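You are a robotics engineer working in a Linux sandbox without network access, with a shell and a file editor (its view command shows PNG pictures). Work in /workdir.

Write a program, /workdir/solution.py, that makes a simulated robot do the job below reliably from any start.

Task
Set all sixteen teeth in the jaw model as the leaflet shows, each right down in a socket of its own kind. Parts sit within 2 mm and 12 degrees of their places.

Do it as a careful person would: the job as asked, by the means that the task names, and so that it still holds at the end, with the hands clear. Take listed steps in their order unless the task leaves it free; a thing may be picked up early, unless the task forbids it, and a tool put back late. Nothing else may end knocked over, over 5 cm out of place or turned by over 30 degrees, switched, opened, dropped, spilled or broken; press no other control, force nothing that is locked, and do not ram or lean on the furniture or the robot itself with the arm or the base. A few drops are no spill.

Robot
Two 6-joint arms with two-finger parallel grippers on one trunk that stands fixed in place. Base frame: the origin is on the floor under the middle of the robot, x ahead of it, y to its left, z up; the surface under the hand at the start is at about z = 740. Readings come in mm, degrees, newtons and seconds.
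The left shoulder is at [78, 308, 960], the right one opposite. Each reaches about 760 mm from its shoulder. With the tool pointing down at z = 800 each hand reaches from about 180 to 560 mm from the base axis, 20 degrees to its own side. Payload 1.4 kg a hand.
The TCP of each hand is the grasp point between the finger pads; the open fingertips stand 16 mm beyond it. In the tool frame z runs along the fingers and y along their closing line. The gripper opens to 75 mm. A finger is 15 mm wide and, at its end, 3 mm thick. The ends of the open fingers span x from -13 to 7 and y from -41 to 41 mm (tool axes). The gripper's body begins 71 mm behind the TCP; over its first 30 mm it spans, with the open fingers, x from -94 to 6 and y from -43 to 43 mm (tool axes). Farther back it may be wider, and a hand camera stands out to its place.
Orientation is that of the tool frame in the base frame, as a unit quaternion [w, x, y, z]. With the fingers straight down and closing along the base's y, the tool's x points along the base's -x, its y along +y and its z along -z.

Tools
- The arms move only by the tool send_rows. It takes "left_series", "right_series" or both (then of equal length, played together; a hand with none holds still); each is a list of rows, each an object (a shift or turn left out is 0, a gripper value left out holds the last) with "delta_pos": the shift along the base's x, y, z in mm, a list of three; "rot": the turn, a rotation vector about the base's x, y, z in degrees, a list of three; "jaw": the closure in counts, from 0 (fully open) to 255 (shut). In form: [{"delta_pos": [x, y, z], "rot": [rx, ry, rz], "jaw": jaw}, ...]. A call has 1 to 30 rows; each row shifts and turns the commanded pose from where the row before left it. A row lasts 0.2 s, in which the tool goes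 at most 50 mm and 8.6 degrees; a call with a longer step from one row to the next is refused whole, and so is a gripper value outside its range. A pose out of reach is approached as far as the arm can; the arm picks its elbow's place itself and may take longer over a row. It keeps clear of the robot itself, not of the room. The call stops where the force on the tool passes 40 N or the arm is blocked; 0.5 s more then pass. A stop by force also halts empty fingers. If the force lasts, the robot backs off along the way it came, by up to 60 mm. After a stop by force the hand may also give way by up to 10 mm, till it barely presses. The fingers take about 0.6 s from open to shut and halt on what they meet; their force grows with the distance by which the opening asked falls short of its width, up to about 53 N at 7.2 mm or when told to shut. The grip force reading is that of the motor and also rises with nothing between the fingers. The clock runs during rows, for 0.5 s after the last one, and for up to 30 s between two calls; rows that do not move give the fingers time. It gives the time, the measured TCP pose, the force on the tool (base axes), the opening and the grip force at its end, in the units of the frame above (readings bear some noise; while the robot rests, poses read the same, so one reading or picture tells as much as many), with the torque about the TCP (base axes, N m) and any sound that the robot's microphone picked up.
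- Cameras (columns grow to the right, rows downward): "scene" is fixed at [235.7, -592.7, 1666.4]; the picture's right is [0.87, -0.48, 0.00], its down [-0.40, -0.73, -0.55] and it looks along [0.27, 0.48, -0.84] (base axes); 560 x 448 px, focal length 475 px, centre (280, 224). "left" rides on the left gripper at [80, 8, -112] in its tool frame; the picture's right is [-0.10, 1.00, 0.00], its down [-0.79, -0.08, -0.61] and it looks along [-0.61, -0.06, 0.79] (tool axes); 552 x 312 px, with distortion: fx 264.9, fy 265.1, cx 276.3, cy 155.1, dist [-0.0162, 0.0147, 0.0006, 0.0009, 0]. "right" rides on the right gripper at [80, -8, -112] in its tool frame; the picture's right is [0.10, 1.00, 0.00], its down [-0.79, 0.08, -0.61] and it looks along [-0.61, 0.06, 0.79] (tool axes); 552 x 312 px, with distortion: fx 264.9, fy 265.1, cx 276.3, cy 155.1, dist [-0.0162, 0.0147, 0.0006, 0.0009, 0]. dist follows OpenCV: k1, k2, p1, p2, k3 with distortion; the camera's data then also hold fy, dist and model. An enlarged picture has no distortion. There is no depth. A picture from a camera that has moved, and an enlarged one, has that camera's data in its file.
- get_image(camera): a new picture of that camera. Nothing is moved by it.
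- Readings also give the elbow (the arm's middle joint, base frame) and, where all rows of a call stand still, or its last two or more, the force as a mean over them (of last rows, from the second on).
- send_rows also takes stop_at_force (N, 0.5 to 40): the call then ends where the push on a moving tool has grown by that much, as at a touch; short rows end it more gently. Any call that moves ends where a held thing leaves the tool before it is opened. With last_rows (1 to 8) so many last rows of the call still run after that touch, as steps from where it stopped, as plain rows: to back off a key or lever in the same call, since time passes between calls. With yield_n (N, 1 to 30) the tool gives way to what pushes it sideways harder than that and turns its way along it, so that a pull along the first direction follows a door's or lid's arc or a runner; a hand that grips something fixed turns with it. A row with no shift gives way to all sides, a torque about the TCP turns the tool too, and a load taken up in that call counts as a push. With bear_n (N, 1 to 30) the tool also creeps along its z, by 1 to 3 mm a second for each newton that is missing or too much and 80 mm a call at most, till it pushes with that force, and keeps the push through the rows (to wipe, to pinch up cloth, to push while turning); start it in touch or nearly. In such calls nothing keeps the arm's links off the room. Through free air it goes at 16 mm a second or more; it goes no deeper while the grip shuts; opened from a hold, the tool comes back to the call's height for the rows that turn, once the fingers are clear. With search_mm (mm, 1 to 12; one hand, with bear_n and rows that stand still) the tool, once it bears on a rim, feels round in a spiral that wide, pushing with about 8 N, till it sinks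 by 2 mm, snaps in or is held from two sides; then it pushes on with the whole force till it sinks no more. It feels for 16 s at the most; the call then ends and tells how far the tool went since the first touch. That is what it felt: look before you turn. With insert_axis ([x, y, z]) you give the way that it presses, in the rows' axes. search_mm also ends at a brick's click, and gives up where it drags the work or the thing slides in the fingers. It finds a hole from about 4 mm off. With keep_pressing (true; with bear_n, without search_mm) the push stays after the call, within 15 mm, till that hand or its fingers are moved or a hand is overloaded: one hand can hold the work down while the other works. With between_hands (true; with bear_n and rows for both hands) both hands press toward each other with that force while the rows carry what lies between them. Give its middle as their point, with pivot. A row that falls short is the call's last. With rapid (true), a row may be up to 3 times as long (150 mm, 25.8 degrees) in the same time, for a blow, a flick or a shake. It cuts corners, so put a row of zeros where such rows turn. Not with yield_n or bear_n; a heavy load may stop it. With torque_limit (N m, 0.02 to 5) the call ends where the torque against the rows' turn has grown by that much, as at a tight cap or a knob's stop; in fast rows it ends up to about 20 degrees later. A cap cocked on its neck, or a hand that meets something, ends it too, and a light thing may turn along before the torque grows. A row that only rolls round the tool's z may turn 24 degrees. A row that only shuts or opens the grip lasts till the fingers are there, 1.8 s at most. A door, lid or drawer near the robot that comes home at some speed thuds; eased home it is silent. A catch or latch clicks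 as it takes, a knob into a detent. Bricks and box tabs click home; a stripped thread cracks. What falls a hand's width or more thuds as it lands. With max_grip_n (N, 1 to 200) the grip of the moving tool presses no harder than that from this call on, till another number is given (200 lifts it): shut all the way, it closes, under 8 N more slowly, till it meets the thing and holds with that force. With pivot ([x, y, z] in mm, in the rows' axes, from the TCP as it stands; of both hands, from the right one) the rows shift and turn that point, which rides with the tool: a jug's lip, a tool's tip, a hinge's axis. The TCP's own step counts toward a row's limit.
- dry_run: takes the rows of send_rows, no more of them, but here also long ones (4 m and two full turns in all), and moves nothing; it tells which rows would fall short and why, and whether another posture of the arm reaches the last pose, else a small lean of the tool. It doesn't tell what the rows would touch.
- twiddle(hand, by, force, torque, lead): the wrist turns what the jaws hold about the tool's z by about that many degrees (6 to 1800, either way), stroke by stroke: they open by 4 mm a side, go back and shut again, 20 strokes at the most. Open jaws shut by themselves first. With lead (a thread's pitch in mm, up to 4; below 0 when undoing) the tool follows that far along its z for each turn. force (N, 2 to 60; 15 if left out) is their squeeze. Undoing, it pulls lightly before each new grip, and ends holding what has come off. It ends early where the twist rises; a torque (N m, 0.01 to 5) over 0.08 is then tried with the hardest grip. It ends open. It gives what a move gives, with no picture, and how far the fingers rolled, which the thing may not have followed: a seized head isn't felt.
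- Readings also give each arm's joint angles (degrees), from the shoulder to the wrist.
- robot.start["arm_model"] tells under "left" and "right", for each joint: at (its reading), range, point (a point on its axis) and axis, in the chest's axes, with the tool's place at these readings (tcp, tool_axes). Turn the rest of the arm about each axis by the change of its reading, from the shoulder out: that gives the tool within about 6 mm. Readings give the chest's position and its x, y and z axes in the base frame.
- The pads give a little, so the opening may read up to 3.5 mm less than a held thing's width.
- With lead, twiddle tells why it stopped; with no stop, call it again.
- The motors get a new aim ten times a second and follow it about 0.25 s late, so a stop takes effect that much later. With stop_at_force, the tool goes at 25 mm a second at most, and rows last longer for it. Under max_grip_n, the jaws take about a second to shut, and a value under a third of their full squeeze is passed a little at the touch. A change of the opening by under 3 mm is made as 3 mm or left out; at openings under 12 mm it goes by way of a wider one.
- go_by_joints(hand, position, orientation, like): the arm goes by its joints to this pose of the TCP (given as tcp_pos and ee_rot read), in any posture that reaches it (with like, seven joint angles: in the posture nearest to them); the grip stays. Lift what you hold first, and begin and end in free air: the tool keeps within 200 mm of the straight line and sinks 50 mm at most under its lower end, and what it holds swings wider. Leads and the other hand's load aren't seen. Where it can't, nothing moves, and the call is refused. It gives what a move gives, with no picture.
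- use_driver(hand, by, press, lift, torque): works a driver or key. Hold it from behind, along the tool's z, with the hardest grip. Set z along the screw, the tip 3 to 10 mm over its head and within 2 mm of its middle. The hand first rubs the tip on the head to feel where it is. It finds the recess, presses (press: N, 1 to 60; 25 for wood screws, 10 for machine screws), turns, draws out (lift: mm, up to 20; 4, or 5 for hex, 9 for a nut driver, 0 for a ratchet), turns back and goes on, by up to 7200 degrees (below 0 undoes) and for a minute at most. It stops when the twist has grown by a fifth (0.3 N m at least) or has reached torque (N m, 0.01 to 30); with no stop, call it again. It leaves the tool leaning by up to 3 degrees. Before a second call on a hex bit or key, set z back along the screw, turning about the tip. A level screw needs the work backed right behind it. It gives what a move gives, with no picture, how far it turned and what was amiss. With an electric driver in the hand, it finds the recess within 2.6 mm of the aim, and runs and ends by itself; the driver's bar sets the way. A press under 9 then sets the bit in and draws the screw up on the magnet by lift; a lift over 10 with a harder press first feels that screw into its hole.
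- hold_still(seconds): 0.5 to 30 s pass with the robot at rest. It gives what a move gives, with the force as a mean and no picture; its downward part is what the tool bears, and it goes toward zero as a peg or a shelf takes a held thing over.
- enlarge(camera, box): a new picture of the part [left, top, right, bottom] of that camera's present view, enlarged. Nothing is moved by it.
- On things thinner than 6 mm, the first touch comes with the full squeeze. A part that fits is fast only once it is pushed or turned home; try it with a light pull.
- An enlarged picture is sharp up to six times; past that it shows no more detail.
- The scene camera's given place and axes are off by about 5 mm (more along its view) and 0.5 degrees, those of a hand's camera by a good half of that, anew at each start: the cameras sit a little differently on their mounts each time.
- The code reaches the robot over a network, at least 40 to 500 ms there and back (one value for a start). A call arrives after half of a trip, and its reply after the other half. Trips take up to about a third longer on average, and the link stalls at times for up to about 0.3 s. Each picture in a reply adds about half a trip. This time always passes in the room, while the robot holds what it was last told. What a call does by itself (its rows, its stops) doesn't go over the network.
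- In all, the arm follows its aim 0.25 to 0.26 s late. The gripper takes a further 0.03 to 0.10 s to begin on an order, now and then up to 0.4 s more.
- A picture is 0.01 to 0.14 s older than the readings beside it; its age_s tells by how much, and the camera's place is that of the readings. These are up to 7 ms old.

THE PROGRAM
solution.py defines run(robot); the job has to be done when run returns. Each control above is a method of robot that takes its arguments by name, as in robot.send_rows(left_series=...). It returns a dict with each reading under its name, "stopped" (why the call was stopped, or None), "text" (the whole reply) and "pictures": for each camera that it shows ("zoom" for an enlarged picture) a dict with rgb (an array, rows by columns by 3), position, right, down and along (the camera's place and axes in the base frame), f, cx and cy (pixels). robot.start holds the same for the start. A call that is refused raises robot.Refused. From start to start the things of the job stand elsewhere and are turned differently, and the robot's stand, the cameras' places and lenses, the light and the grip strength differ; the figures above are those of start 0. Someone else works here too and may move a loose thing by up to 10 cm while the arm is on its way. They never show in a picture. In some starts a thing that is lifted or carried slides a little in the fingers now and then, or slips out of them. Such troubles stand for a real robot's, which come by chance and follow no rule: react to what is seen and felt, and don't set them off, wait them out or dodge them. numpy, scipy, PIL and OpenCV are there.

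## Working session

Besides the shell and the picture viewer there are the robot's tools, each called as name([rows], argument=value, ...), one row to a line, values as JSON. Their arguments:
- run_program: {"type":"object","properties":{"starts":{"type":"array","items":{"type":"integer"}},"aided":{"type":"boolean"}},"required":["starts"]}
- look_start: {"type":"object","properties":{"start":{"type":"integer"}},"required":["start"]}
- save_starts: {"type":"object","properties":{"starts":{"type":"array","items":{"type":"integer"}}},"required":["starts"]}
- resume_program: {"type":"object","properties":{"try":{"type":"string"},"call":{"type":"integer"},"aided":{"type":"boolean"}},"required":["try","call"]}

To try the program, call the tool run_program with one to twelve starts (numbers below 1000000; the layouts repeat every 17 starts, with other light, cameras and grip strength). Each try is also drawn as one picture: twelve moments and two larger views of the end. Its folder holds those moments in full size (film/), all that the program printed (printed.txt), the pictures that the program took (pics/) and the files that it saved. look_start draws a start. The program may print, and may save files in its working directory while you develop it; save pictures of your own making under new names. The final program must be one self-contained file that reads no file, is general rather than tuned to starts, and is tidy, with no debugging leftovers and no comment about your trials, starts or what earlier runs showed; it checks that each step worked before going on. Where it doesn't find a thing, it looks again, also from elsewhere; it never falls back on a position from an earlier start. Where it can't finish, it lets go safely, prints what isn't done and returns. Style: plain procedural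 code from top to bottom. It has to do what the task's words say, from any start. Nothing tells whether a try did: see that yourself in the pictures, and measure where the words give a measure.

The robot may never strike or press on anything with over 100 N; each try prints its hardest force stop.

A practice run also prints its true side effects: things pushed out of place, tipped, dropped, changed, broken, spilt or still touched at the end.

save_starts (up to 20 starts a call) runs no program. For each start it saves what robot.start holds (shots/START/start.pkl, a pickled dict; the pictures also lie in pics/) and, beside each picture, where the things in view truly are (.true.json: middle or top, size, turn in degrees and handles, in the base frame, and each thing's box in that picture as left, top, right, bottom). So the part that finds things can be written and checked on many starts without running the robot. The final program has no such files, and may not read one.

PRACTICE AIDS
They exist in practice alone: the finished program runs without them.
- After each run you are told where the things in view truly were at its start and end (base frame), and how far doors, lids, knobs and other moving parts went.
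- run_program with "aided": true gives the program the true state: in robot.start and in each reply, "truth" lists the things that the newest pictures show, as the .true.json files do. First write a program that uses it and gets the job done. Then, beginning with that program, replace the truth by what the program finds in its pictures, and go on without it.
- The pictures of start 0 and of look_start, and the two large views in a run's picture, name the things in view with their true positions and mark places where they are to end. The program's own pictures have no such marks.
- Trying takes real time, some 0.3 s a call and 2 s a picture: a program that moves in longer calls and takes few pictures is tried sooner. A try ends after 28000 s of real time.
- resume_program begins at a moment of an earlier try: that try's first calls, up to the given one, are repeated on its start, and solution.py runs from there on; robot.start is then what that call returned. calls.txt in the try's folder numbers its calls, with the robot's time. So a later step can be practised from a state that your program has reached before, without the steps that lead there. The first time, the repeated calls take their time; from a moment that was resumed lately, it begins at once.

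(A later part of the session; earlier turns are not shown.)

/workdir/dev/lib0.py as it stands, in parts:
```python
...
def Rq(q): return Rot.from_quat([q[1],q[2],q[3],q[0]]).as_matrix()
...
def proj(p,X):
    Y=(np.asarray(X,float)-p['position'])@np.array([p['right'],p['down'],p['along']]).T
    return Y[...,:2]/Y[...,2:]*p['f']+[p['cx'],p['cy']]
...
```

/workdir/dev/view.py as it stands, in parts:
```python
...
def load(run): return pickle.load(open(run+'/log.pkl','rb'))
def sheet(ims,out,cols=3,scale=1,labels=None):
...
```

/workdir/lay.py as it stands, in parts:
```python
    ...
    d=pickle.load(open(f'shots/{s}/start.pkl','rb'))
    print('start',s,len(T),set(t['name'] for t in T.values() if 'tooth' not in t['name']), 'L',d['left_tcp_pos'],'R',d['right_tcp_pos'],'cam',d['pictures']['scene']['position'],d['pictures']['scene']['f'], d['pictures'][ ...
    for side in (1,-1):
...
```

```bash
cd /workdir; ls; ls dev runs; cat dev/lib0.py
```

```text
dev
lay.py
mont.py
pics
runs
shots
solution.py
start0
dev:
e1.py
e2.py
e3.py
findjaw.py
fitjaw.py
fitjaw2.py
jawfit.pkl
jawposes.pkl
lib0.py
lib1.py
lib2.py
reach.py
rect.py
t1.py
t2.py
view.py

runs:
002_start1
003_start0
004_start0
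005_start0
006_start0
007_start0
008_start0
008_start16
008_start2
008_start7
import numpy as np, pickle, os, time, cv2
from scipy.spatial.transform import Rotation as Rot
DOWN=np.diag([-1.,1.,-1.])
def rotv(v): return Rot.from_rotvec(np.asarray(v,float),degrees=True).as_matrix()
def vrot(R): return Rot.from_matrix(R).as_rotvec(degrees=True)
def Rq(q): return Rot.from_quat([q[1],q[2],q[3],q[0]]).as_matrix()
def tool(yaw=0,pitch=0,roll=0):
    # pitch>0: fingers lean toward tool -x (away from camera), camera looks more level
    return rotv([0,0,yaw])@rotv([0,-pitch,0])@rotv([roll,0,0])@DOWN
def ik(hand,p,R):
    s=1 if hand=='left' else -1
    W=np.asarray(p,float)+R@[-44,0,-166.3]
    a=np.arctan2(W[1]-s*300,W[0]-60); e=np.array([np.cos(a),np.sin(a),0]); n=np.array([-e[1],e[0],0])
    t=R[:,2]; tr,tz=t@e,t[2]; h=np.hypot(tr,tz); d=np.array([tr,tz])/h
    r=np.hypot(W[1]-s*300,W[0]-60)-20-74*d[0]; z=W[2]-960-74*d[1]
    D=np.hypot(r,z); L1,L2=264,252.2
    c=(D*D-L1*L1-L2*L2)/(2*L1*L2)
    b=np.arccos(np.clip(c,-1,1))
    j2=np.degrees(np.arctan2(r,z)-np.arctan2(L2*np.sin(b),L1+L2*np.cos(b))); j3=np.degrees(b)+13.77
    j4=np.degrees(np.arctan2(d[0],d[1]))%360-j2-j3
    j5=90+s*np.degrees(np.arcsin(t@n))
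    ax5=-d[1]*e+d[0]*np.array([0,0,1.])
    j6=np.degrees(np.arctan2(ax5@R[:,1],-ax5@R[:,0]))
    return np.array([-s*np.degrees(a),j2,j3,j4,j5,-s*j6]),L1+L2-D
S={}
LOG=[]
def note(r):
    for h in ('left','right'):
        if h+'_tcp_pos' in r: S[h]=(np.array(r[h+'_tcp_pos']),Rq(r[h+'_ee_rot']))
    if 'time' in r: S['r']=r
    return r
def begin(robot):
    S['robot']=robot; note(robot.start)
    S['cmd']={h:S[h] for h in ('left','right')}
def rows_to(hand,p,R,step=35,turn=7,jaw=None):
    p0,R0=S['cmd'][hand]; d=np.asarray(p,float)-p0; w=vrot(R@R0.T)
    n=int(max(1,np.ceil(np.linalg.norm(d)/step),np.ceil(np.linalg.norm(w)/turn)))
    rows=[{'delta_pos':(d/n).tolist(),'rot':(w/n).tolist()} for i in range(n)]
    if jaw is not None: rows[0]['jaw']=jaw
    return rows
def goto(hand,p,R,step=35,turn=7,jaw=None,still=1,**kw):
    q,m=ik(hand,p,R)
    if m<2 or abs(q[3])>87 or abs(q[5])>116: print('WARN reach',np.round(p),q.round(),m)
    rows=rows_to(hand,p,R,step,turn,jaw)+[{} for i in range(still)]
    for i in range(0,len(rows),30):
        r=note(S['robot'].send_rows(**{hand+'_series':rows[i:i+30]},**kw))
        if r['stopped']: break
    S['cmd'][hand]=(np.asarray(p,float),R)
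    e=S[hand][0]-p; w=vrot(S[hand][1]@R.T)
    print('goto',hand,np.round(p,1),'err',e.round(1),w.round(1),'F',r[hand+'_wrist_force'],'gap',r[hand+'_finger_gap'],r[hand+'_grasp_force'],'q',r[hand+'_joint angles'],r['stopped'],r['time'])
    if r['stopped'] or np.linalg.norm(e)>10: S['cmd'][hand]=S[hand]; print(r['text'].split('\n')[0])
    return r
def grip(hand,gap,**kw):
    j=int(round(np.clip(255*(1-gap/75),0,255)))
    r=note(S['robot'].send_rows(**{hand+'_series':[{'jaw':j}]},**kw)); print('grip',gap,r[hand+'_finger_gap'],r[hand+'_grasp_force'],r[hand+'_tcp_pos'],r[hand+'_wrist_force'],r['stopped'])
    return r
def pic(cam,box=None,tag=''):
    r=S['robot'].get_image(camera=cam) if box is None else S['robot'].enlarge(camera=cam,box=[float(b) for b in box])
    p=dict(r['pictures'][cam if box is None else 'zoom']); p['cam']=cam; p['tag']=tag; p['box']=box; p['truth']=r.get('truth')
    p['state']={k:v for k,v in S['r'].items() if k not in('pictures','text','arm_model','truth')}
    LOG.append(p); return p
def dump():
    pickle.dump(LOG,open('log.pkl','wb'))
def proj(p,X):
    Y=(np.asarray(X,float)-p['position'])@np.array([p['right'],p['down'],p['along']]).T
    return Y[...,:2]/Y[...,2:]*p['f']+[p['cx'],p['cy']]
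def back(p,uv,z):
    uv=np.asarray(uv,float); d=((uv[...,:1]-p['cx'])/p['f'])*p['right']+((uv[...,1:]-p['cy'])/p['f'])*p['down']+p['along']
    return p['position']+d*((z-p['position'][2])/d[...,2:])
def fk(hand,q):
    s=1 if hand=='left' else -1
    a,b,c=np.radians([-s*q[0],q[1],q[1]+q[2]-13.77]); d=q[1]+q[2]+q[3]
    A=rotv([0,0,-s*q[0]])
    W=np.array([60,s*300,960])+A@[20+264*np.sin(b)+252.2*np.sin(c)+74*np.sin(np.radians(d)),0,264*np.cos(b)+252.2*np.cos(c)+74*np.cos(np.radians(d))]
    R=A@rotv([0,d-180,0])@rotv([s*(q[4]-90),0,0])@rotv([0,0,s*q[5]])@DOWN
    return W-R@[-44,0,-166.3],R
def swing(hand,p,R,jaw=None):
    p0,R0=S['cmd'][hand]; q0=ik(hand,p0,R0)[0]; q1,m=ik(hand,p,R)
    if m<2 or abs(q1[3])>87 or abs(q1[5])>116: print('WARN reach',np.round(p),q1.round(),m)
    n=int(np.ceil(max(np.abs(q1-q0).max()/5.5,np.abs(q1-q0)[:3].max()/3,1))); rows=[]
    for i in range(1,n+1):
        p1,R1=fk(hand,q0+(q1-q0)*i/n); d=p1-p0; w=vrot(R1@R0.T); k=int(np.ceil(max(np.linalg.norm(d)/45,np.linalg.norm(w)/8,.1)))
        rows+=[{'delta_pos':(d/k).tolist(),'rot':(w/k).tolist()} for _ in range(k)]; p0,R0=p1,R1
    if jaw is not None: rows[0]['jaw']=jaw
    for i in range(0,len(rows),30): r=note(S['robot'].send_rows(**{hand+'_series':rows[i:i+30]}))
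    S['cmd'][hand]=(p0,R0)
    e=S[hand][0]-p; w=vrot(S[hand][1]@R.T)
    print('swing',hand,np.round(p,1),'err',e.round(1),w.round(1),'gap',r[hand+'_finger_gap'],r[hand+'_grasp_force'],r['stopped'],r['time'])
    if r['stopped'] or np.linalg.norm(e)>12: raise SystemExit(r['text'])
    return r
```

```bash
cd /workdir; cat dev/lib1.py dev/lib2.py dev/e3.py dev/view.py
```

```text
from scipy.optimize import least_squares
FULL=[0,0,552,312]
def camR(p): return Rot.from_matrix(np.array([p['right'],p['down'],p['along']]).T).as_matrix()
def whites(p):
    im=p['rgb'].astype(np.float32); r,g,b=im.transpose(2,0,1)
    m=((r>=b*.93)&(g>100)).astype(np.uint8); blue=(b>r*1.15)
    m=cv2.morphologyEx(m,cv2.MORPH_OPEN,np.ones((3,3)))
    n,lab,st,cen=cv2.connectedComponentsWithStats(m); out=[]
    for i in range(1,n):
        if not 60<st[i,4]<9000 or st[i,0]==0 or st[i,1]==0: continue
        k=(lab==i).astype(np.uint8); ring=(cv2.dilate(k,np.ones((9,9)))>0)&~(cv2.dilate(k,np.ones((5,5)))>0)
        if blue[ring].mean()>.65: out.append(cen[i]+.5)
    return np.array(out)
def crude(p,teeth):
    # returns (R,t): read = R@true+t
    X=np.array([[*t['centre'][:2],(776+t['foot_top_z'][1])/2-1] for t in teeth]); B=whites(p); c=p['position']
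    f=lambda x:proj(p,(X-c)@rotv(x[:3]).T+c+x[3:])
    x=np.zeros(6)
    for it in range(3):
        D=np.linalg.norm(f(x)[None]-B[:,None],axis=2); j=D.argmin(1); ok=D.min(1)<(35,12,8)[it]
        r=least_squares(lambda x:np.r_[(f(x)[j[ok]]-B[ok]).ravel(),x[:3]/3,x[3:]/10],x,loss='soft_l1'); x=r.x
    print('crude',ok.sum(),x.round(1),np.abs(r.fun).max().round(1))
    R=rotv(x[:3]); return R,c+x[3:]-R@c
def zoomat(cam,p0,X,k):
    u=proj(p0,X); w,h=(280/k,224/k) if cam=='scene' else (276/k,156/k)
    return [u[0]-w,u[1]-h,u[0]+w,u[1]+h]
SK=np.array([[0,10.59,82.42,6.63,8.76,2.89],[5.77,30.97,63.97,6.62,8.75,2.88],[20.49,49.05,37.8,8.08,10.49,2.92],[41.96,61.89,26.42,8.05,11.76,2.91],[64.23,71.58,19.83,8.03,11.71,2.92],[93.74,80.59,15.72,14.78,14.28,2.81],[129.93,90.01,13.24,14.76,14.27,2.8],[162.9,97.47,12.38,11.93,12.64,2.81]])
def topview(p,c,half,z,res=0.5,yaw=0):
    n=int(2*half/res); g=(np.arange(n)-n/2+.5)*res
    V,U=np.meshgrid(g,g)
    a=np.radians(yaw); X=-U; Y=-V
    P=np.stack([c[0]+np.cos(a)*X-np.sin(a)*Y,c[1]+np.sin(a)*X+np.cos(a)*Y,np.full_like(U,z)],-1)
    uv=proj(p,P).astype(np.float32)-0.5
    return cv2.remap(p['rgb'],uv[...,0],uv[...,1],cv2.INTER_CUBIC)
def findjaw(p,res=2.):
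    def templ(yaw):
        n=150; im=np.zeros((n,n),np.float32)
        pts=np.r_[SK[::-1,:2]*[1,-1],SK[:,:2]]-[80,0]
        px=lambda P:(n/2-.5-(P@rotv([0,0,yaw])[:2,:2].T)[:,::-1]/res)
        cv2.polylines(im,[np.round(px(pts)*16).astype(np.int32)],False,1,20,shift=4)
        for (x,y,d,a,b,_) in SK:
            for s in (1,-1):
                t=np.linspace(0,6.28,16); P=(np.stack([a*np.cos(t),b*np.sin(t)],1)@rotv([0,0,d])[:2,:2].T+[x-80,y])*[1,s]
                cv2.fillPoly(im,[np.round(px(P)*16).astype(np.int32)],-0.5,shift=4)
        return im
    top=topview(p,(550,0),450,795,res).astype(np.float32); r,g,b=top.transpose(2,0,1)
    pink=((r>1.15*g)&(r>1.1*b)&(b>.9*g)&(r>130)).astype(np.float32)
    best=max(((lambda m:(m[1],m[3],yaw))(cv2.minMaxLoc(cv2.matchTemplate(pink,templ(yaw),cv2.TM_CCORR))) for yaw in np.arange(-30,30,1.)))
    c=np.array([550-(best[1][1]+75-225)*res,-(best[1][0]+75-225)*res]); R=rotv([0,0,best[2]])[:2,:2]
    print('jaw',best[0],c-R@[80,0],best[2])
    return np.r_[c-R@[80,0],795],best[2]
def reachable(h,p,R):
    q,m=ik(h,p,R); return m>6 and abs(q[3])<85 and abs(q[5])<113 and 6<q[4]<174
def run(robot):
    begin(robot); rng=np.random.default_rng(1)
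    teeth=[t for t in robot.start['truth'] if 'tooth' in t['name']]
    PARK={'left':((200,430,990),tool(45,0)),'right':((200,-430,990),tool(-45,0))}
    try:
        for h in PARK: swing(h,*PARK[h]); pic(h,[184,80,368,184],'fingers')
        sc=pic('scene',None,'scene'); o,yaw=findjaw(sc); J=rotv([0,0,yaw])
        pic('scene',zoomat('scene',sc,o+J@[90,0,0],2.6),'jaw')
        for h,s in (('left',1),('right',-1)):
            ts=[t for t in teeth if (t['centre'][1]>o[1])==(s>0)]; c=np.mean([t['centre'] for t in ts],0); c[2]=776
            pic('scene',zoomat('scene',sc,c,3),'tray '+h)
            for what,n in (('tray',7),('jaw',13)):
                k=0
                for tries in range(5000):
                    if what=='jaw': aim=o+J@[rng.uniform(10,110),rng.uniform(-30,30)+s*30,0]
                    else: aim=c+[rng.uniform(-25,25),rng.uniform(-50,50),0]
                    R=tool(rng.uniform(-120,120),rng.uniform(-20,35),rng.uniform(-10,10))
                    ray=R@[-.42,0,.91]; cam=aim-ray*rng.uniform(190,290); p=cam-R@[80,8*s,-112]
                    if p[2]<880 or cam[2]<900 or (p+R@[-94,0,-71])[2]<900 or not reachable(h,p,R): continue
                    q0=ik(h,*S['cmd'][h])[0]; q1=ik(h,p,R)[0]
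                    if min(fk(h,q0+(q1-q0)*t)[0][2] for t in np.linspace(0,1,20))<870: continue
                    swing(h,p,R); pic(h,FULL,what); k+=1
                    if k==n: break
            if h=='right':
                for y in (0,90):
                    d=sc['position']-[330,-250,900]; a=np.degrees(np.arctan2(d[1],d[0]))
                    R=rotv([0,0,(a+y+90)%180-90])@DOWN
                    if reachable(h,(330,-250,900),R): swing(h,(330,-250,900),R); pic('scene',zoomat('scene',sc,(350,-250,980),2.5),'gripper')
            swing(h,*PARK[h])
        swing('left',(300,130,960),tool(-90,52),jaw=0)
        for y in (0,90):
            swing('right',(300,-230,880),tool(y)); pic('left',FULL,'gripper'); pic('left',[138,70,414,226],'gripper')
    finally: dump()
import pickle,sys,numpy as np
from PIL import Image, ImageDraw
def load(run): return pickle.load(open(run+'/log.pkl','rb'))
def sheet(ims,out,cols=3,scale=1,labels=None):
    w=max(i.shape[1] for i in ims);h=max(i.shape[0] for i in ims)
    rows=(len(ims)+cols-1)//cols
    W=Image.new('RGB',(w*cols,h*rows)); D=ImageDraw.Draw(W)
    for j,im in enumerate(ims):
        W.paste(Image.fromarray(np.ascontiguousarray(im).astype(np.uint8)),((j%cols)*w,(j//cols)*h))
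        if labels: D.text(((j%cols)*w+3,(j//cols)*h+3),str(labels[j]),fill=(255,255,0))
    if scale!=1: W=W.resize((int(W.width*scale),int(W.height*scale)),Image.LANCZOS)
    W.save(out)
if __name__=='__main__':
    L=load(sys.argv[1]); idx=eval(sys.argv[2]) if len(sys.argv)>2 else range(len(L))
    idx=[i for i in idx if i<len(L)]
    sheet([L[i]['rgb'] for i in idx],'/workdir/pics/m.png',int(sys.argv[3]) if len(sys.argv)>3 else 3,float(sys.argv[4]) if len(sys.argv)>4 else 1,[f"{i} {L[i].get('tag','')}" for i in idx])
```

```bash
cd /workdir; cat dev/fitjaw2.py dev/reach.py dev/rect.py; python3 - <<'E'
import sys; sys.path.insert(0,'dev')
from view import *
L=load('runs/008_start0')
for i,p in enumerate(L): print(i,p['cam'],p['tag'],end='; ')
E
python3 dev/view.py runs/008_start0 "range(0,16)" 4 0.8
```

```text
import sys; sys.path.insert(0,'/workdir/dev')
from lib0 import *
from view import *
import json
from scipy.optimize import least_squares
from scipy import ndimage as ndi
L=load('runs/005_start0')
z={k:np.array(v) for k,v in json.load(open('/workdir/runs/003_start0/pics/008_zoom.json')).items()}; z['rgb']=np.array(Image.open('/workdir/runs/003_start0/pics/008_zoom.png').convert('RGB'))
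# x,y,dir,a(along),b(across),n
SK=np.array([[0,10.5,83,6.5,9,3],[5.8,30.8,62,6.5,9,3],[20.5,48.8,40,8.5,10.5,3],[41.9,61.6,27,8.5,11.5,3],[64.1,71.3,20,8.5,11.5,3],[93.6,80.3,15.5,15,14.5,3],[129.8,89.7,13.5,15,14.5,3],[162.9,97.2,12,12,12.5,3]])
T=np.linspace(0,2*np.pi,32,endpoint=False)
def contour(SK):
    P=[];N=[]
    for s in (1,-1):
        for x,y,d,a,b,n in SK:
            r=(np.abs(np.cos(T))**n+np.abs(np.sin(T))**n)**(-1/n)
            u,v=r*np.cos(T),r*np.sin(T)
            nn=np.stack([np.sign(u)*np.abs(u)**(n-1)/a,np.sign(v)*np.abs(v)**(n-1)/b,0*u],1); nn/=np.linalg.norm(nn,axis=1)[:,None]
            R=rotv([0,0,d])
            P.append((np.stack([a*u,b*v,0*u],1)@R.T+[x,y,0])*[1,s,1]); N.append(nn@R.T*[1,s,1])
    return np.concatenate(P),np.concatenate(N)
def cam(p,pose,X):
    Y=X@rotv(pose[:3]).T+pose[3:]
    return Y[:,:2]/Y[:,2:]*p['f']+[p['cx'],p['cy']]
def edges(p,pose,SK,rng):
    P,N=contour(SK); uv=cam(p,pose,P); t=cam(p,pose,P+.1*np.cross([0,0,1],N))-uv
    n=np.stack([t[:,1],-t[:,0]],1); n/=np.linalg.norm(n,axis=1)[:,None]; n*=np.sign(((cam(p,pose,P+.1*N)-uv)*n).sum(1))[:,None]
    s=np.arange(-rng-3,rng+3.01,.25); G=(uv[:,None]+n[:,None]*s[None,:,None]-.5).astype(np.float32)
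    im=cv2.GaussianBlur(p['rgb'].astype(np.float32),(0,0),.7)
    V=cv2.remap(im,G[...,0],G[...,1],cv2.INTER_CUBIC)
    g=ndi.gaussian_filter1d(V[...,1],2,axis=1,order=1)
    k=g[:,12:-12].argmax(1)+12; i=np.arange(len(k)); a,b=V[i,k-10],V[i,k+10]
    ok=(a[:,0]>1.3*a[:,1])&(b[:,0]>1.15*b[:,1])&(b[:,1]>a[:,1]+40)&(b[:,1]>110)&(a[:,0]>35)&(k>12)&(k<len(s)-13)
    return ok,uv+n*s[k][:,None],n
RJ=rotv([0,0,-7.6]); oj=np.array([508.1,-57.4,797])
pics=[z]+[L[i] for i in (14,15,17,18,20,21,23,24,26,27,33)]
poses=[]
for p in pics:
    C=np.array([p['right'],p['down'],p['along']]); C=Rot.from_matrix(C).as_matrix(); p['C']=C
    best=None
    for dx in range(-14,15,3):
      for dy in range(-14,15,3):
        pose=np.r_[vrot(C@RJ),C@(oj+[dx,dy,0]-p['position'])]
        P,N=contour(SK); g=p['rgb'][...,1].astype(float); r=p['rgb'][...,0].astype(float)
        f=lambda X,im:ndi.map_coordinates(im,cam(p,pose,X)[:,::-1].T-.5,order=0)
        sc=((f(P+2*N,g)-f(P-2*N,g))*(f(P+2*N,r)>1.15*f(P+2*N,g))).sum()
        if best is None or sc>best[0]: best=(sc,pose)
    pose=best[1]
    for rng in (8,6,4,4):
        ok,e,n=edges(p,pose,SK,rng); P=contour(SK)[0]
        pose=least_squares(lambda q:((cam(p,q,P[ok])-e[ok])*n[ok]).sum(1),pose,loss='cauchy',f_scale=1.5).x
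    poses.append(pose); print(ok.sum(),np.median(np.abs(((cam(p,pose,P[ok])-e[ok])*n[ok]).sum(1))))
for it in range(3):
    E=[edges(p,q,SK,4) for p,q in zip(pics,poses)]
    def res(x):
        S_=x[:48].reshape(8,6); P=contour(S_)[0]
        return np.concatenate([((cam(p,x[48+6*i:54+6*i],P[ok])-e[ok])*n[ok]).sum(1) for i,(p,(ok,e,n)) in enumerate(zip(pics,E))]+[[100*S_[0,0],100*(S_[7,0]-162.9)]])
    r=least_squares(res,np.r_[SK.ravel(),np.ravel(poses)],loss='soft_l1',f_scale=.3,max_nfev=30); SK=r.x[:48].reshape(8,6); poses=r.x[48:].reshape(-1,6)
    print(np.median(np.abs(r.fun)),np.std(r.fun))
np.set_printoptions(suppress=True,linewidth=150); print(SK.round(2)); print(np.linalg.norm(np.diff(SK[:,:2],axis=0),axis=1))
ims=[]
for p,q in zip(pics,poses):
    R=p['C'].T@rotv(q[:3]); o=p['position']+p['C'].T@q[3:]
    print(o.round(1),vrot(R).round(2))
    im=cv2.resize(p['rgb'],None,fx=1,fy=1)
    for u in cam(p,q,contour(SK)[0]): cv2.circle(im,(int(u[0]),int(u[1])),0,(0,255,0))
    ims.append(im)
sheet(ims,'pics/m.png',3)
pickle.dump((SK,poses),open('dev/jawfit.pkl','wb'))
import sys; sys.path.insert(0,'/workdir/dev')
from lib0 import *
import json
SK=pickle.load(open('dev/jawfit.pkl','rb'))[0]; JP=pickle.load(open('dev/jawposes.pkl','rb'))
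G=np.array([0,0,9.])
def ok(h,g,R,m=6):
    q,mm=ik(h,np.asarray(g)-R@G,R)
    return mm>m and abs(q[3])<85 and abs(q[5])<113 and 6<q[4]<174
def teeth(s):
    T={}
    for c in ['scene','left','right']:
        for t in json.load(open(f'shots/{s}/pics/000_{c}.true.json'))['things']:
            if 'tooth' in t['name']: T[tuple(t['centre'])]=t
    return list(T.values())
if __name__=='__main__':
  for s in range(17):
    if s in (7,16): continue
    o,yaw=JP[s]; R=rotv([0,0,yaw])[:2,:2]; txt=''
    for sg in (1,-1):
        for k in range(7,-1,-1):
            xy=o+R@(SK[k,:2]*[1,sg]); d=yaw+sg*SK[k,2]; res=[]
            for h in ('left','right'):
                f=[ph for ph in range(-25,70) for fl in (0,180) if all(ok(h,[*xy,z],tool(d+fl,ph)) for z in (812,840))]
                res.append(min(f,key=abs) if f else None)
            txt+=' '+'/'.join('--' if r is None else f'{r:2d}' for r in res)
        txt+=' |'
    print(s,txt)
  print()
  for s in range(17):
    txt=''
    for t in sorted(teeth(s),key=lambda t:(t['centre'][1]<-50,t['name'])):
        h='left' if t['centre'][1]>-50 else 'right'; res=[]
        for ph in (0,20,40):
            f=[ro for ro in range(-40,41) for fl in (0,180) if all(ok(h,[*t['centre'][:2],z],tool(t['yaw']+fl,ph,ro)) for z in (785,825))]
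            res.append(abs(min(f,key=abs)) if f else 99)
        txt+=f" {t['name'][0]}"+(','.join(map(str,res)) if any(res) else '')
    print(s,txt)
import sys; sys.path.insert(0,'/workdir/dev')
from lib0 import *
from view import *
def topview(p,c,half,z,res=0.5,yaw=0):
    n=int(2*half/res); g=(np.arange(n)-n/2+.5)*res
    V,U=np.meshgrid(g,g)  # rows: -x, cols: -y
    a=np.radians(yaw); X=-U; Y=-V
    P=np.stack([c[0]+np.cos(a)*X-np.sin(a)*Y,c[1]+np.sin(a)*X+np.cos(a)*Y,np.full_like(U,z)],-1)
    uv=proj(p,P).astype(np.float32)-0.5
    return cv2.remap(p['rgb'],uv[...,0],uv[...,1],cv2.INTER_CUBIC)
if __name__=='__main__':
    import json
    L=load('runs/005_start0')
    p={k:np.array(v) for k,v in json.load(open('/workdir/runs/003_start0/pics/008_zoom.json')).items()}; p['rgb']=np.array(Image.open('/workdir/runs/003_start0/pics/008_zoom.png').convert('RGB'))
    print({k:v for k,v in p.items() if k!='rgb'})
    sheet([topview(p,(606,-76),190,752,0.5),topview(L[33],(606,-76),190,790,0.5)],'pics/m.png',2)
0 left fingers; 1 right fingers; 2 scene scene; 3 scene jaw; 4 scene tray left; 5 left tray; 6 left tray; 7 left tray; 8 left tray; 9 left tray; 10 left tray; 11 left tray; 12 left jaw; 13 left jaw; 14 left jaw; 15 left jaw; 16 left jaw; 17 left jaw; 18 left jaw; 19 left jaw; 20 left jaw; 21 left jaw; 22 left jaw; 23 left jaw; 24 left jaw; 25 scene tray right; 26 right tray; 27 right tray; 28 right tray; 29 right tray; 30 right tray; 31 right tray; 32 right tray; 33 right jaw; 34 right jaw; 35 right jaw; 36 right jaw; 37 right jaw; 38 right jaw; 39 right jaw; 40 right jaw; 41 right jaw; 42 right jaw; 43 right jaw; 44 right jaw; 45 right jaw; 46 scene gripper; 47 scene gripper; 48 left gripper; 49 left gripper; 50 left gripper; 51 left gripper; 
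```

View /workdir/pics/m.png

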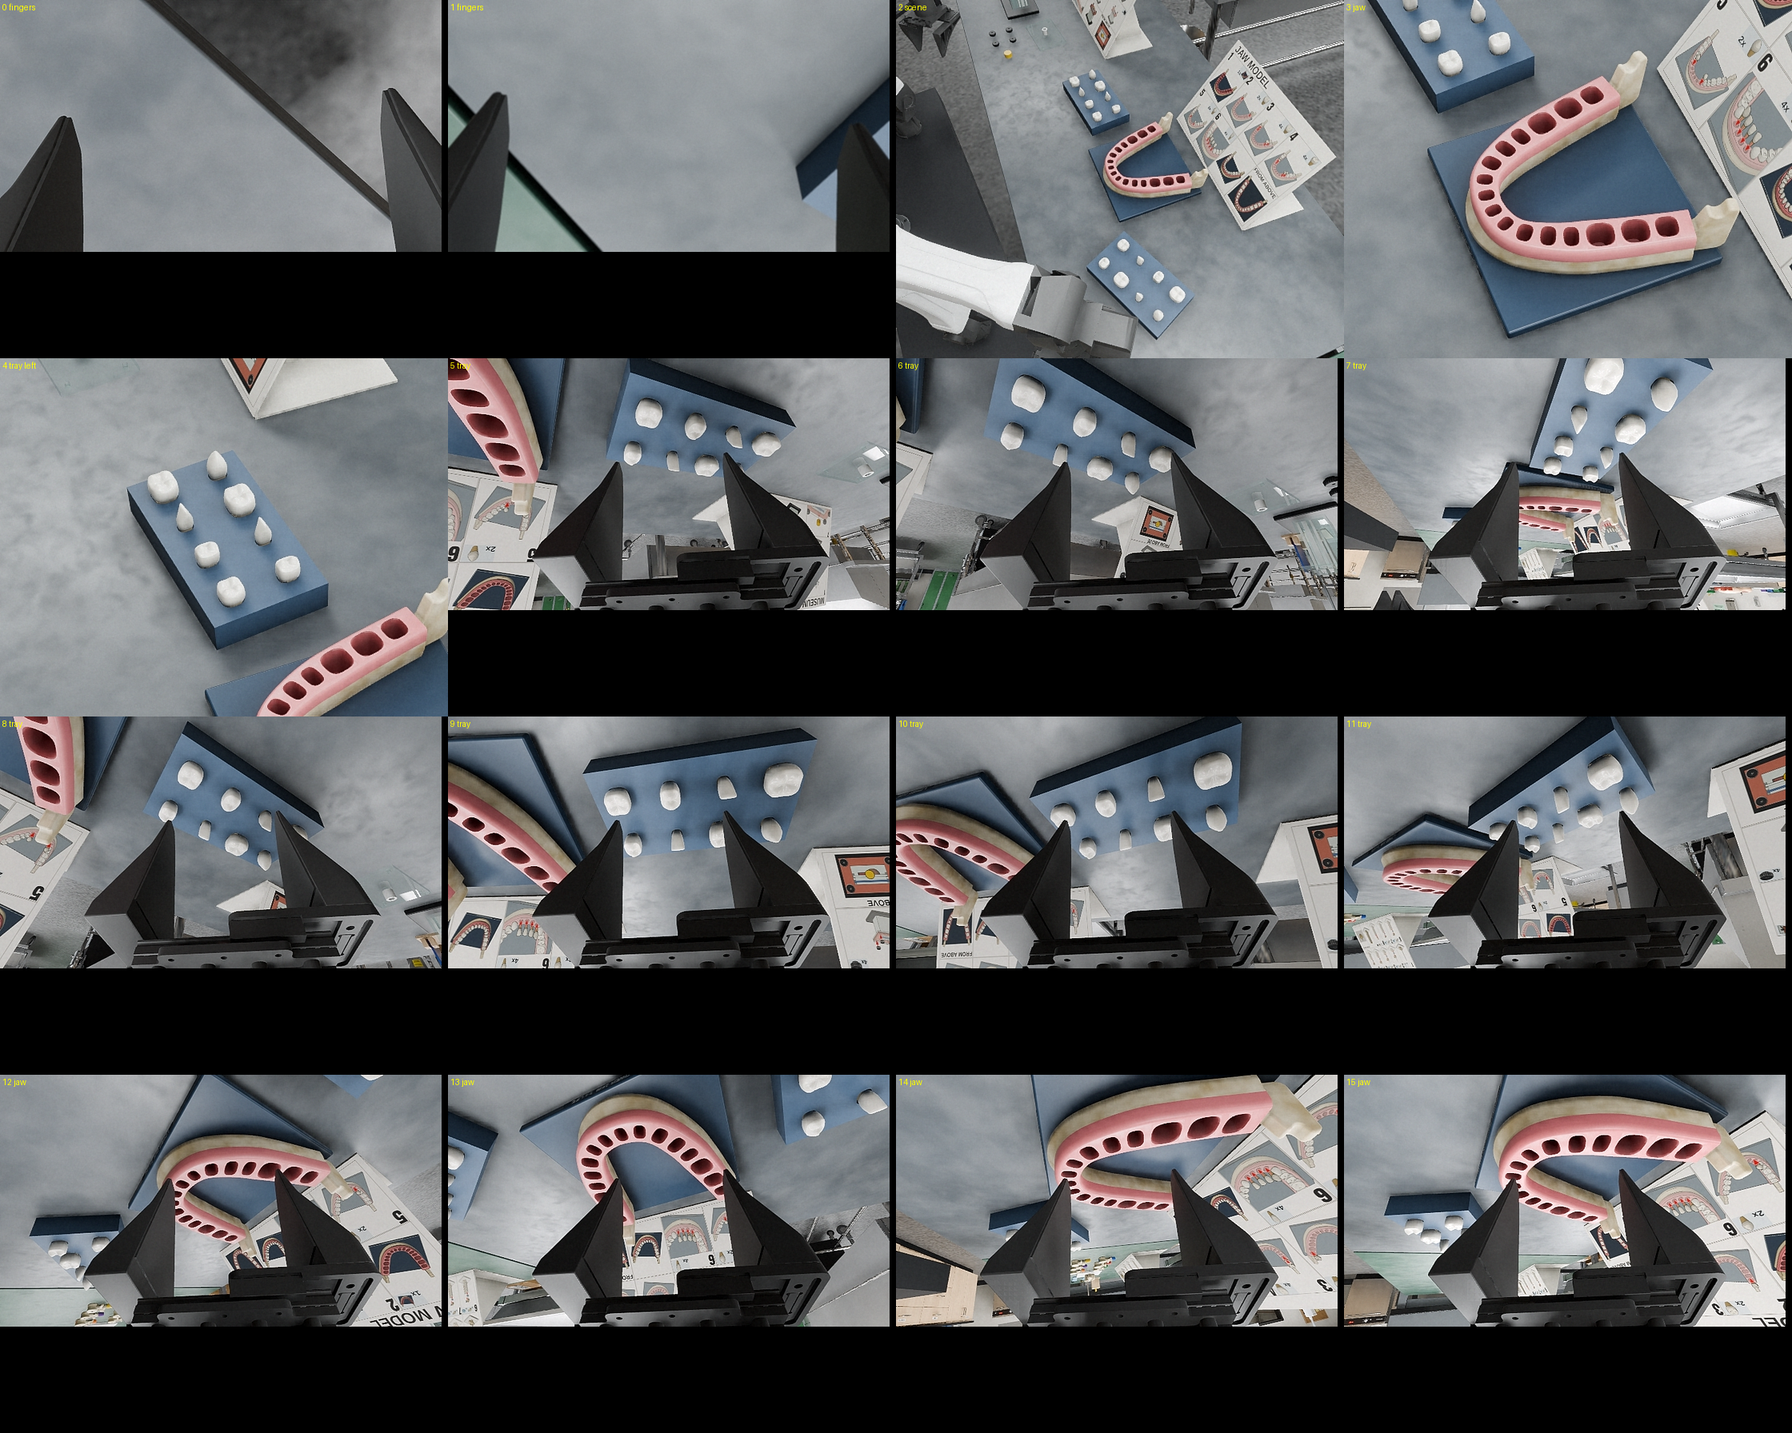

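```bash
cd /workdir; python3 dev/view.py runs/008_start0 "range(46,52)" 3 1.1; cat runs/008_start*/printed.txt | grep -E "^jaw|WARN"
```

```text
jaw 2436.5 [508.7785545  -56.86615192] -8.0
jaw 2453.5 [510.43824837 -63.63772294] -6.0
jaw 2285.499755859375 [540.30442415  23.02754058] 5.0
jaw 2429.0 [486.3763419  112.64624835] 14.0
```

View /workdir/pics/m.png

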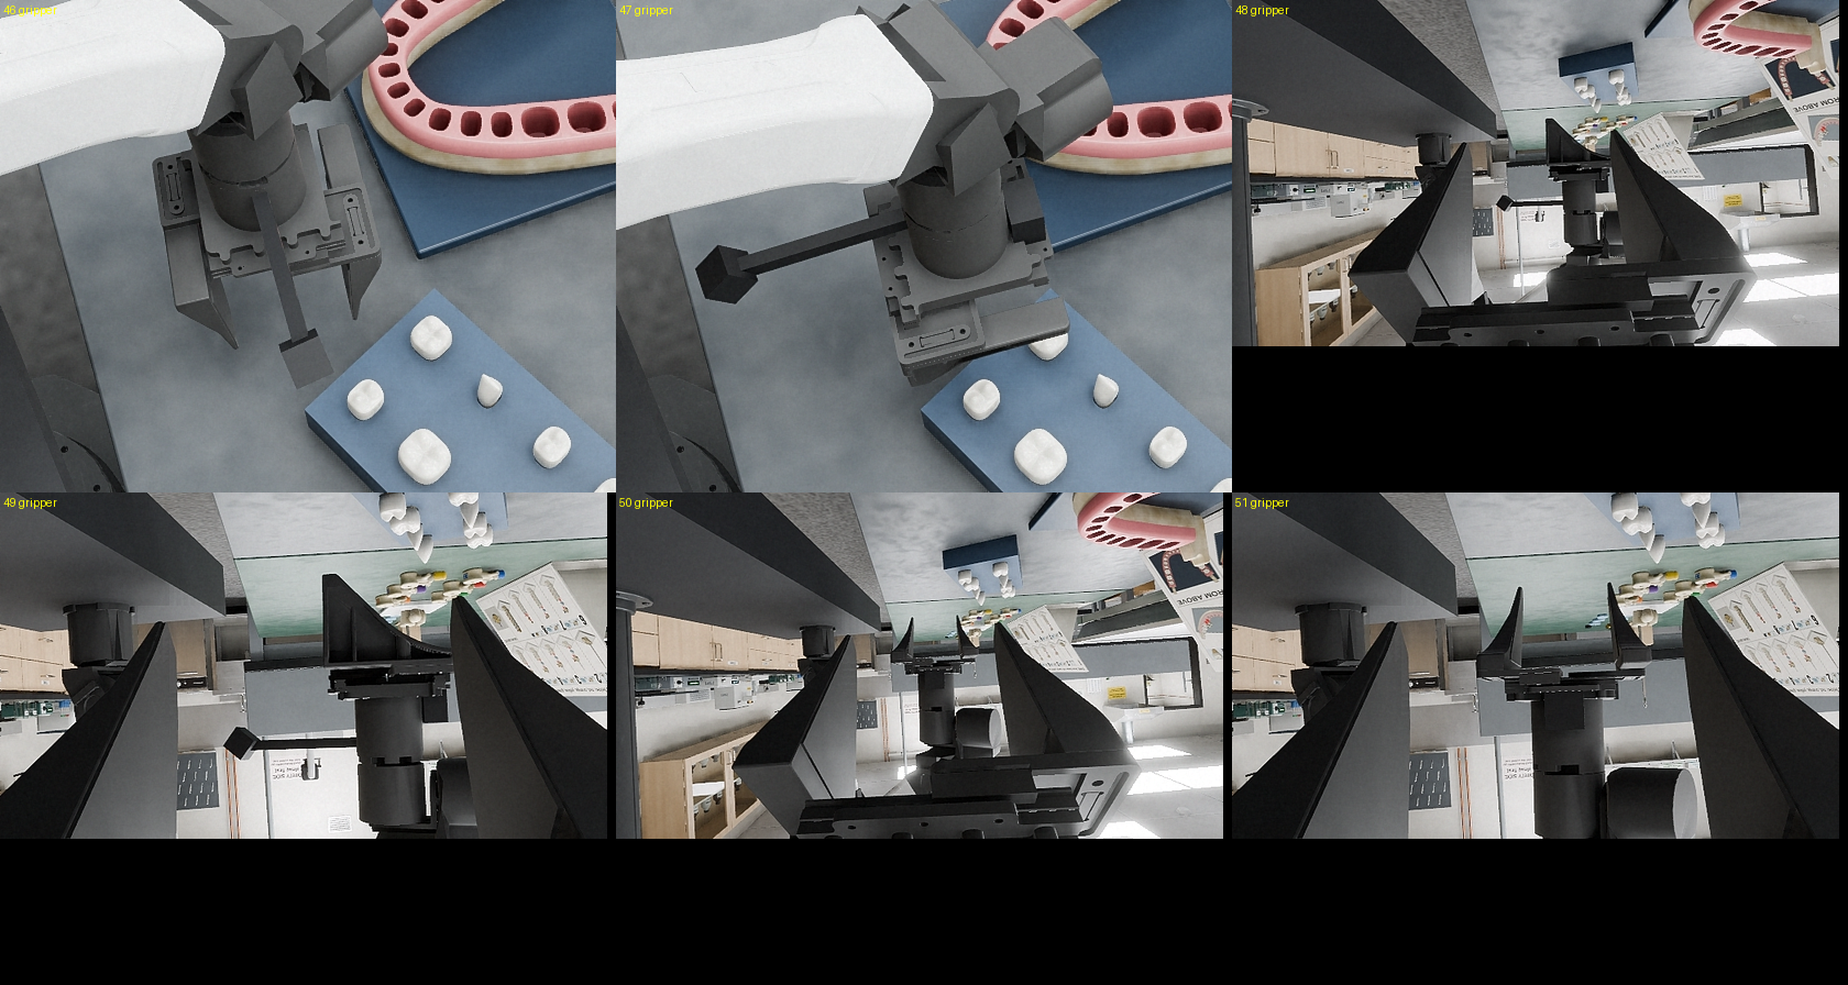

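```bash
cd /workdir; cat > dev/env.py <<'E'
import sys; sys.path.insert(0,'/workdir/dev')
from lib0 import *
from view import *
ims=[]
for run in ('runs/008_start0','runs/008_start7'):
  L=load(run)
  for i,ax in ((49,0),(51,1)):
    p=L[i]; s=p['state']; P=np.array(s['right_tcp_pos']); R=Rq(s['right_ee_rot'])
    print(((p['position']-P)@R).round())
    res=.4; a=np.arange(-160,160,res); z=np.arange(60,-260,-res)
    A,Z=np.meshgrid(a,z); X=np.zeros(A.shape+(3,)); X[...,ax]=A; X[...,2]=Z
    if ax==0: X[...,1]=40*np.sign(((p['position']-P)@R)[1])
    uv=proj(p,X@R.T+P).astype(np.float32)-.5
    im=cv2.remap(p['rgb'],uv[...,0],uv[...,1],cv2.INTER_CUBIC); im=((im/255.)**.5*255).astype(np.uint8).copy()
    for k in range(-160,160,20):
        cv2.line(im,(int((k+160)/res),0),(int((k+160)/res),800),(0,255,0) if k else (255,0,0),1); cv2.putText(im,str(k),(int((k+160)/res),12),0,.4,(255,255,0))
    for k in range(-260,60,20):
        cv2.line(im,(0,int((60-k)/res)),(800,int((60-k)/res)),(0,255,0) if k else (255,0,0),1); cv2.putText(im,str(k),(0,int((60-k)/res)),0,.4,(255,255,0))
    ims.append(im)
sheet(ims[:2],'pics/m.png',2)
E
python3 dev/env.py
```

```text
[ -6. 498. -81.]
[-498.   -4.  -86.]
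[ -6. 497. -85.]
[-498.   -4.  -86.]
```

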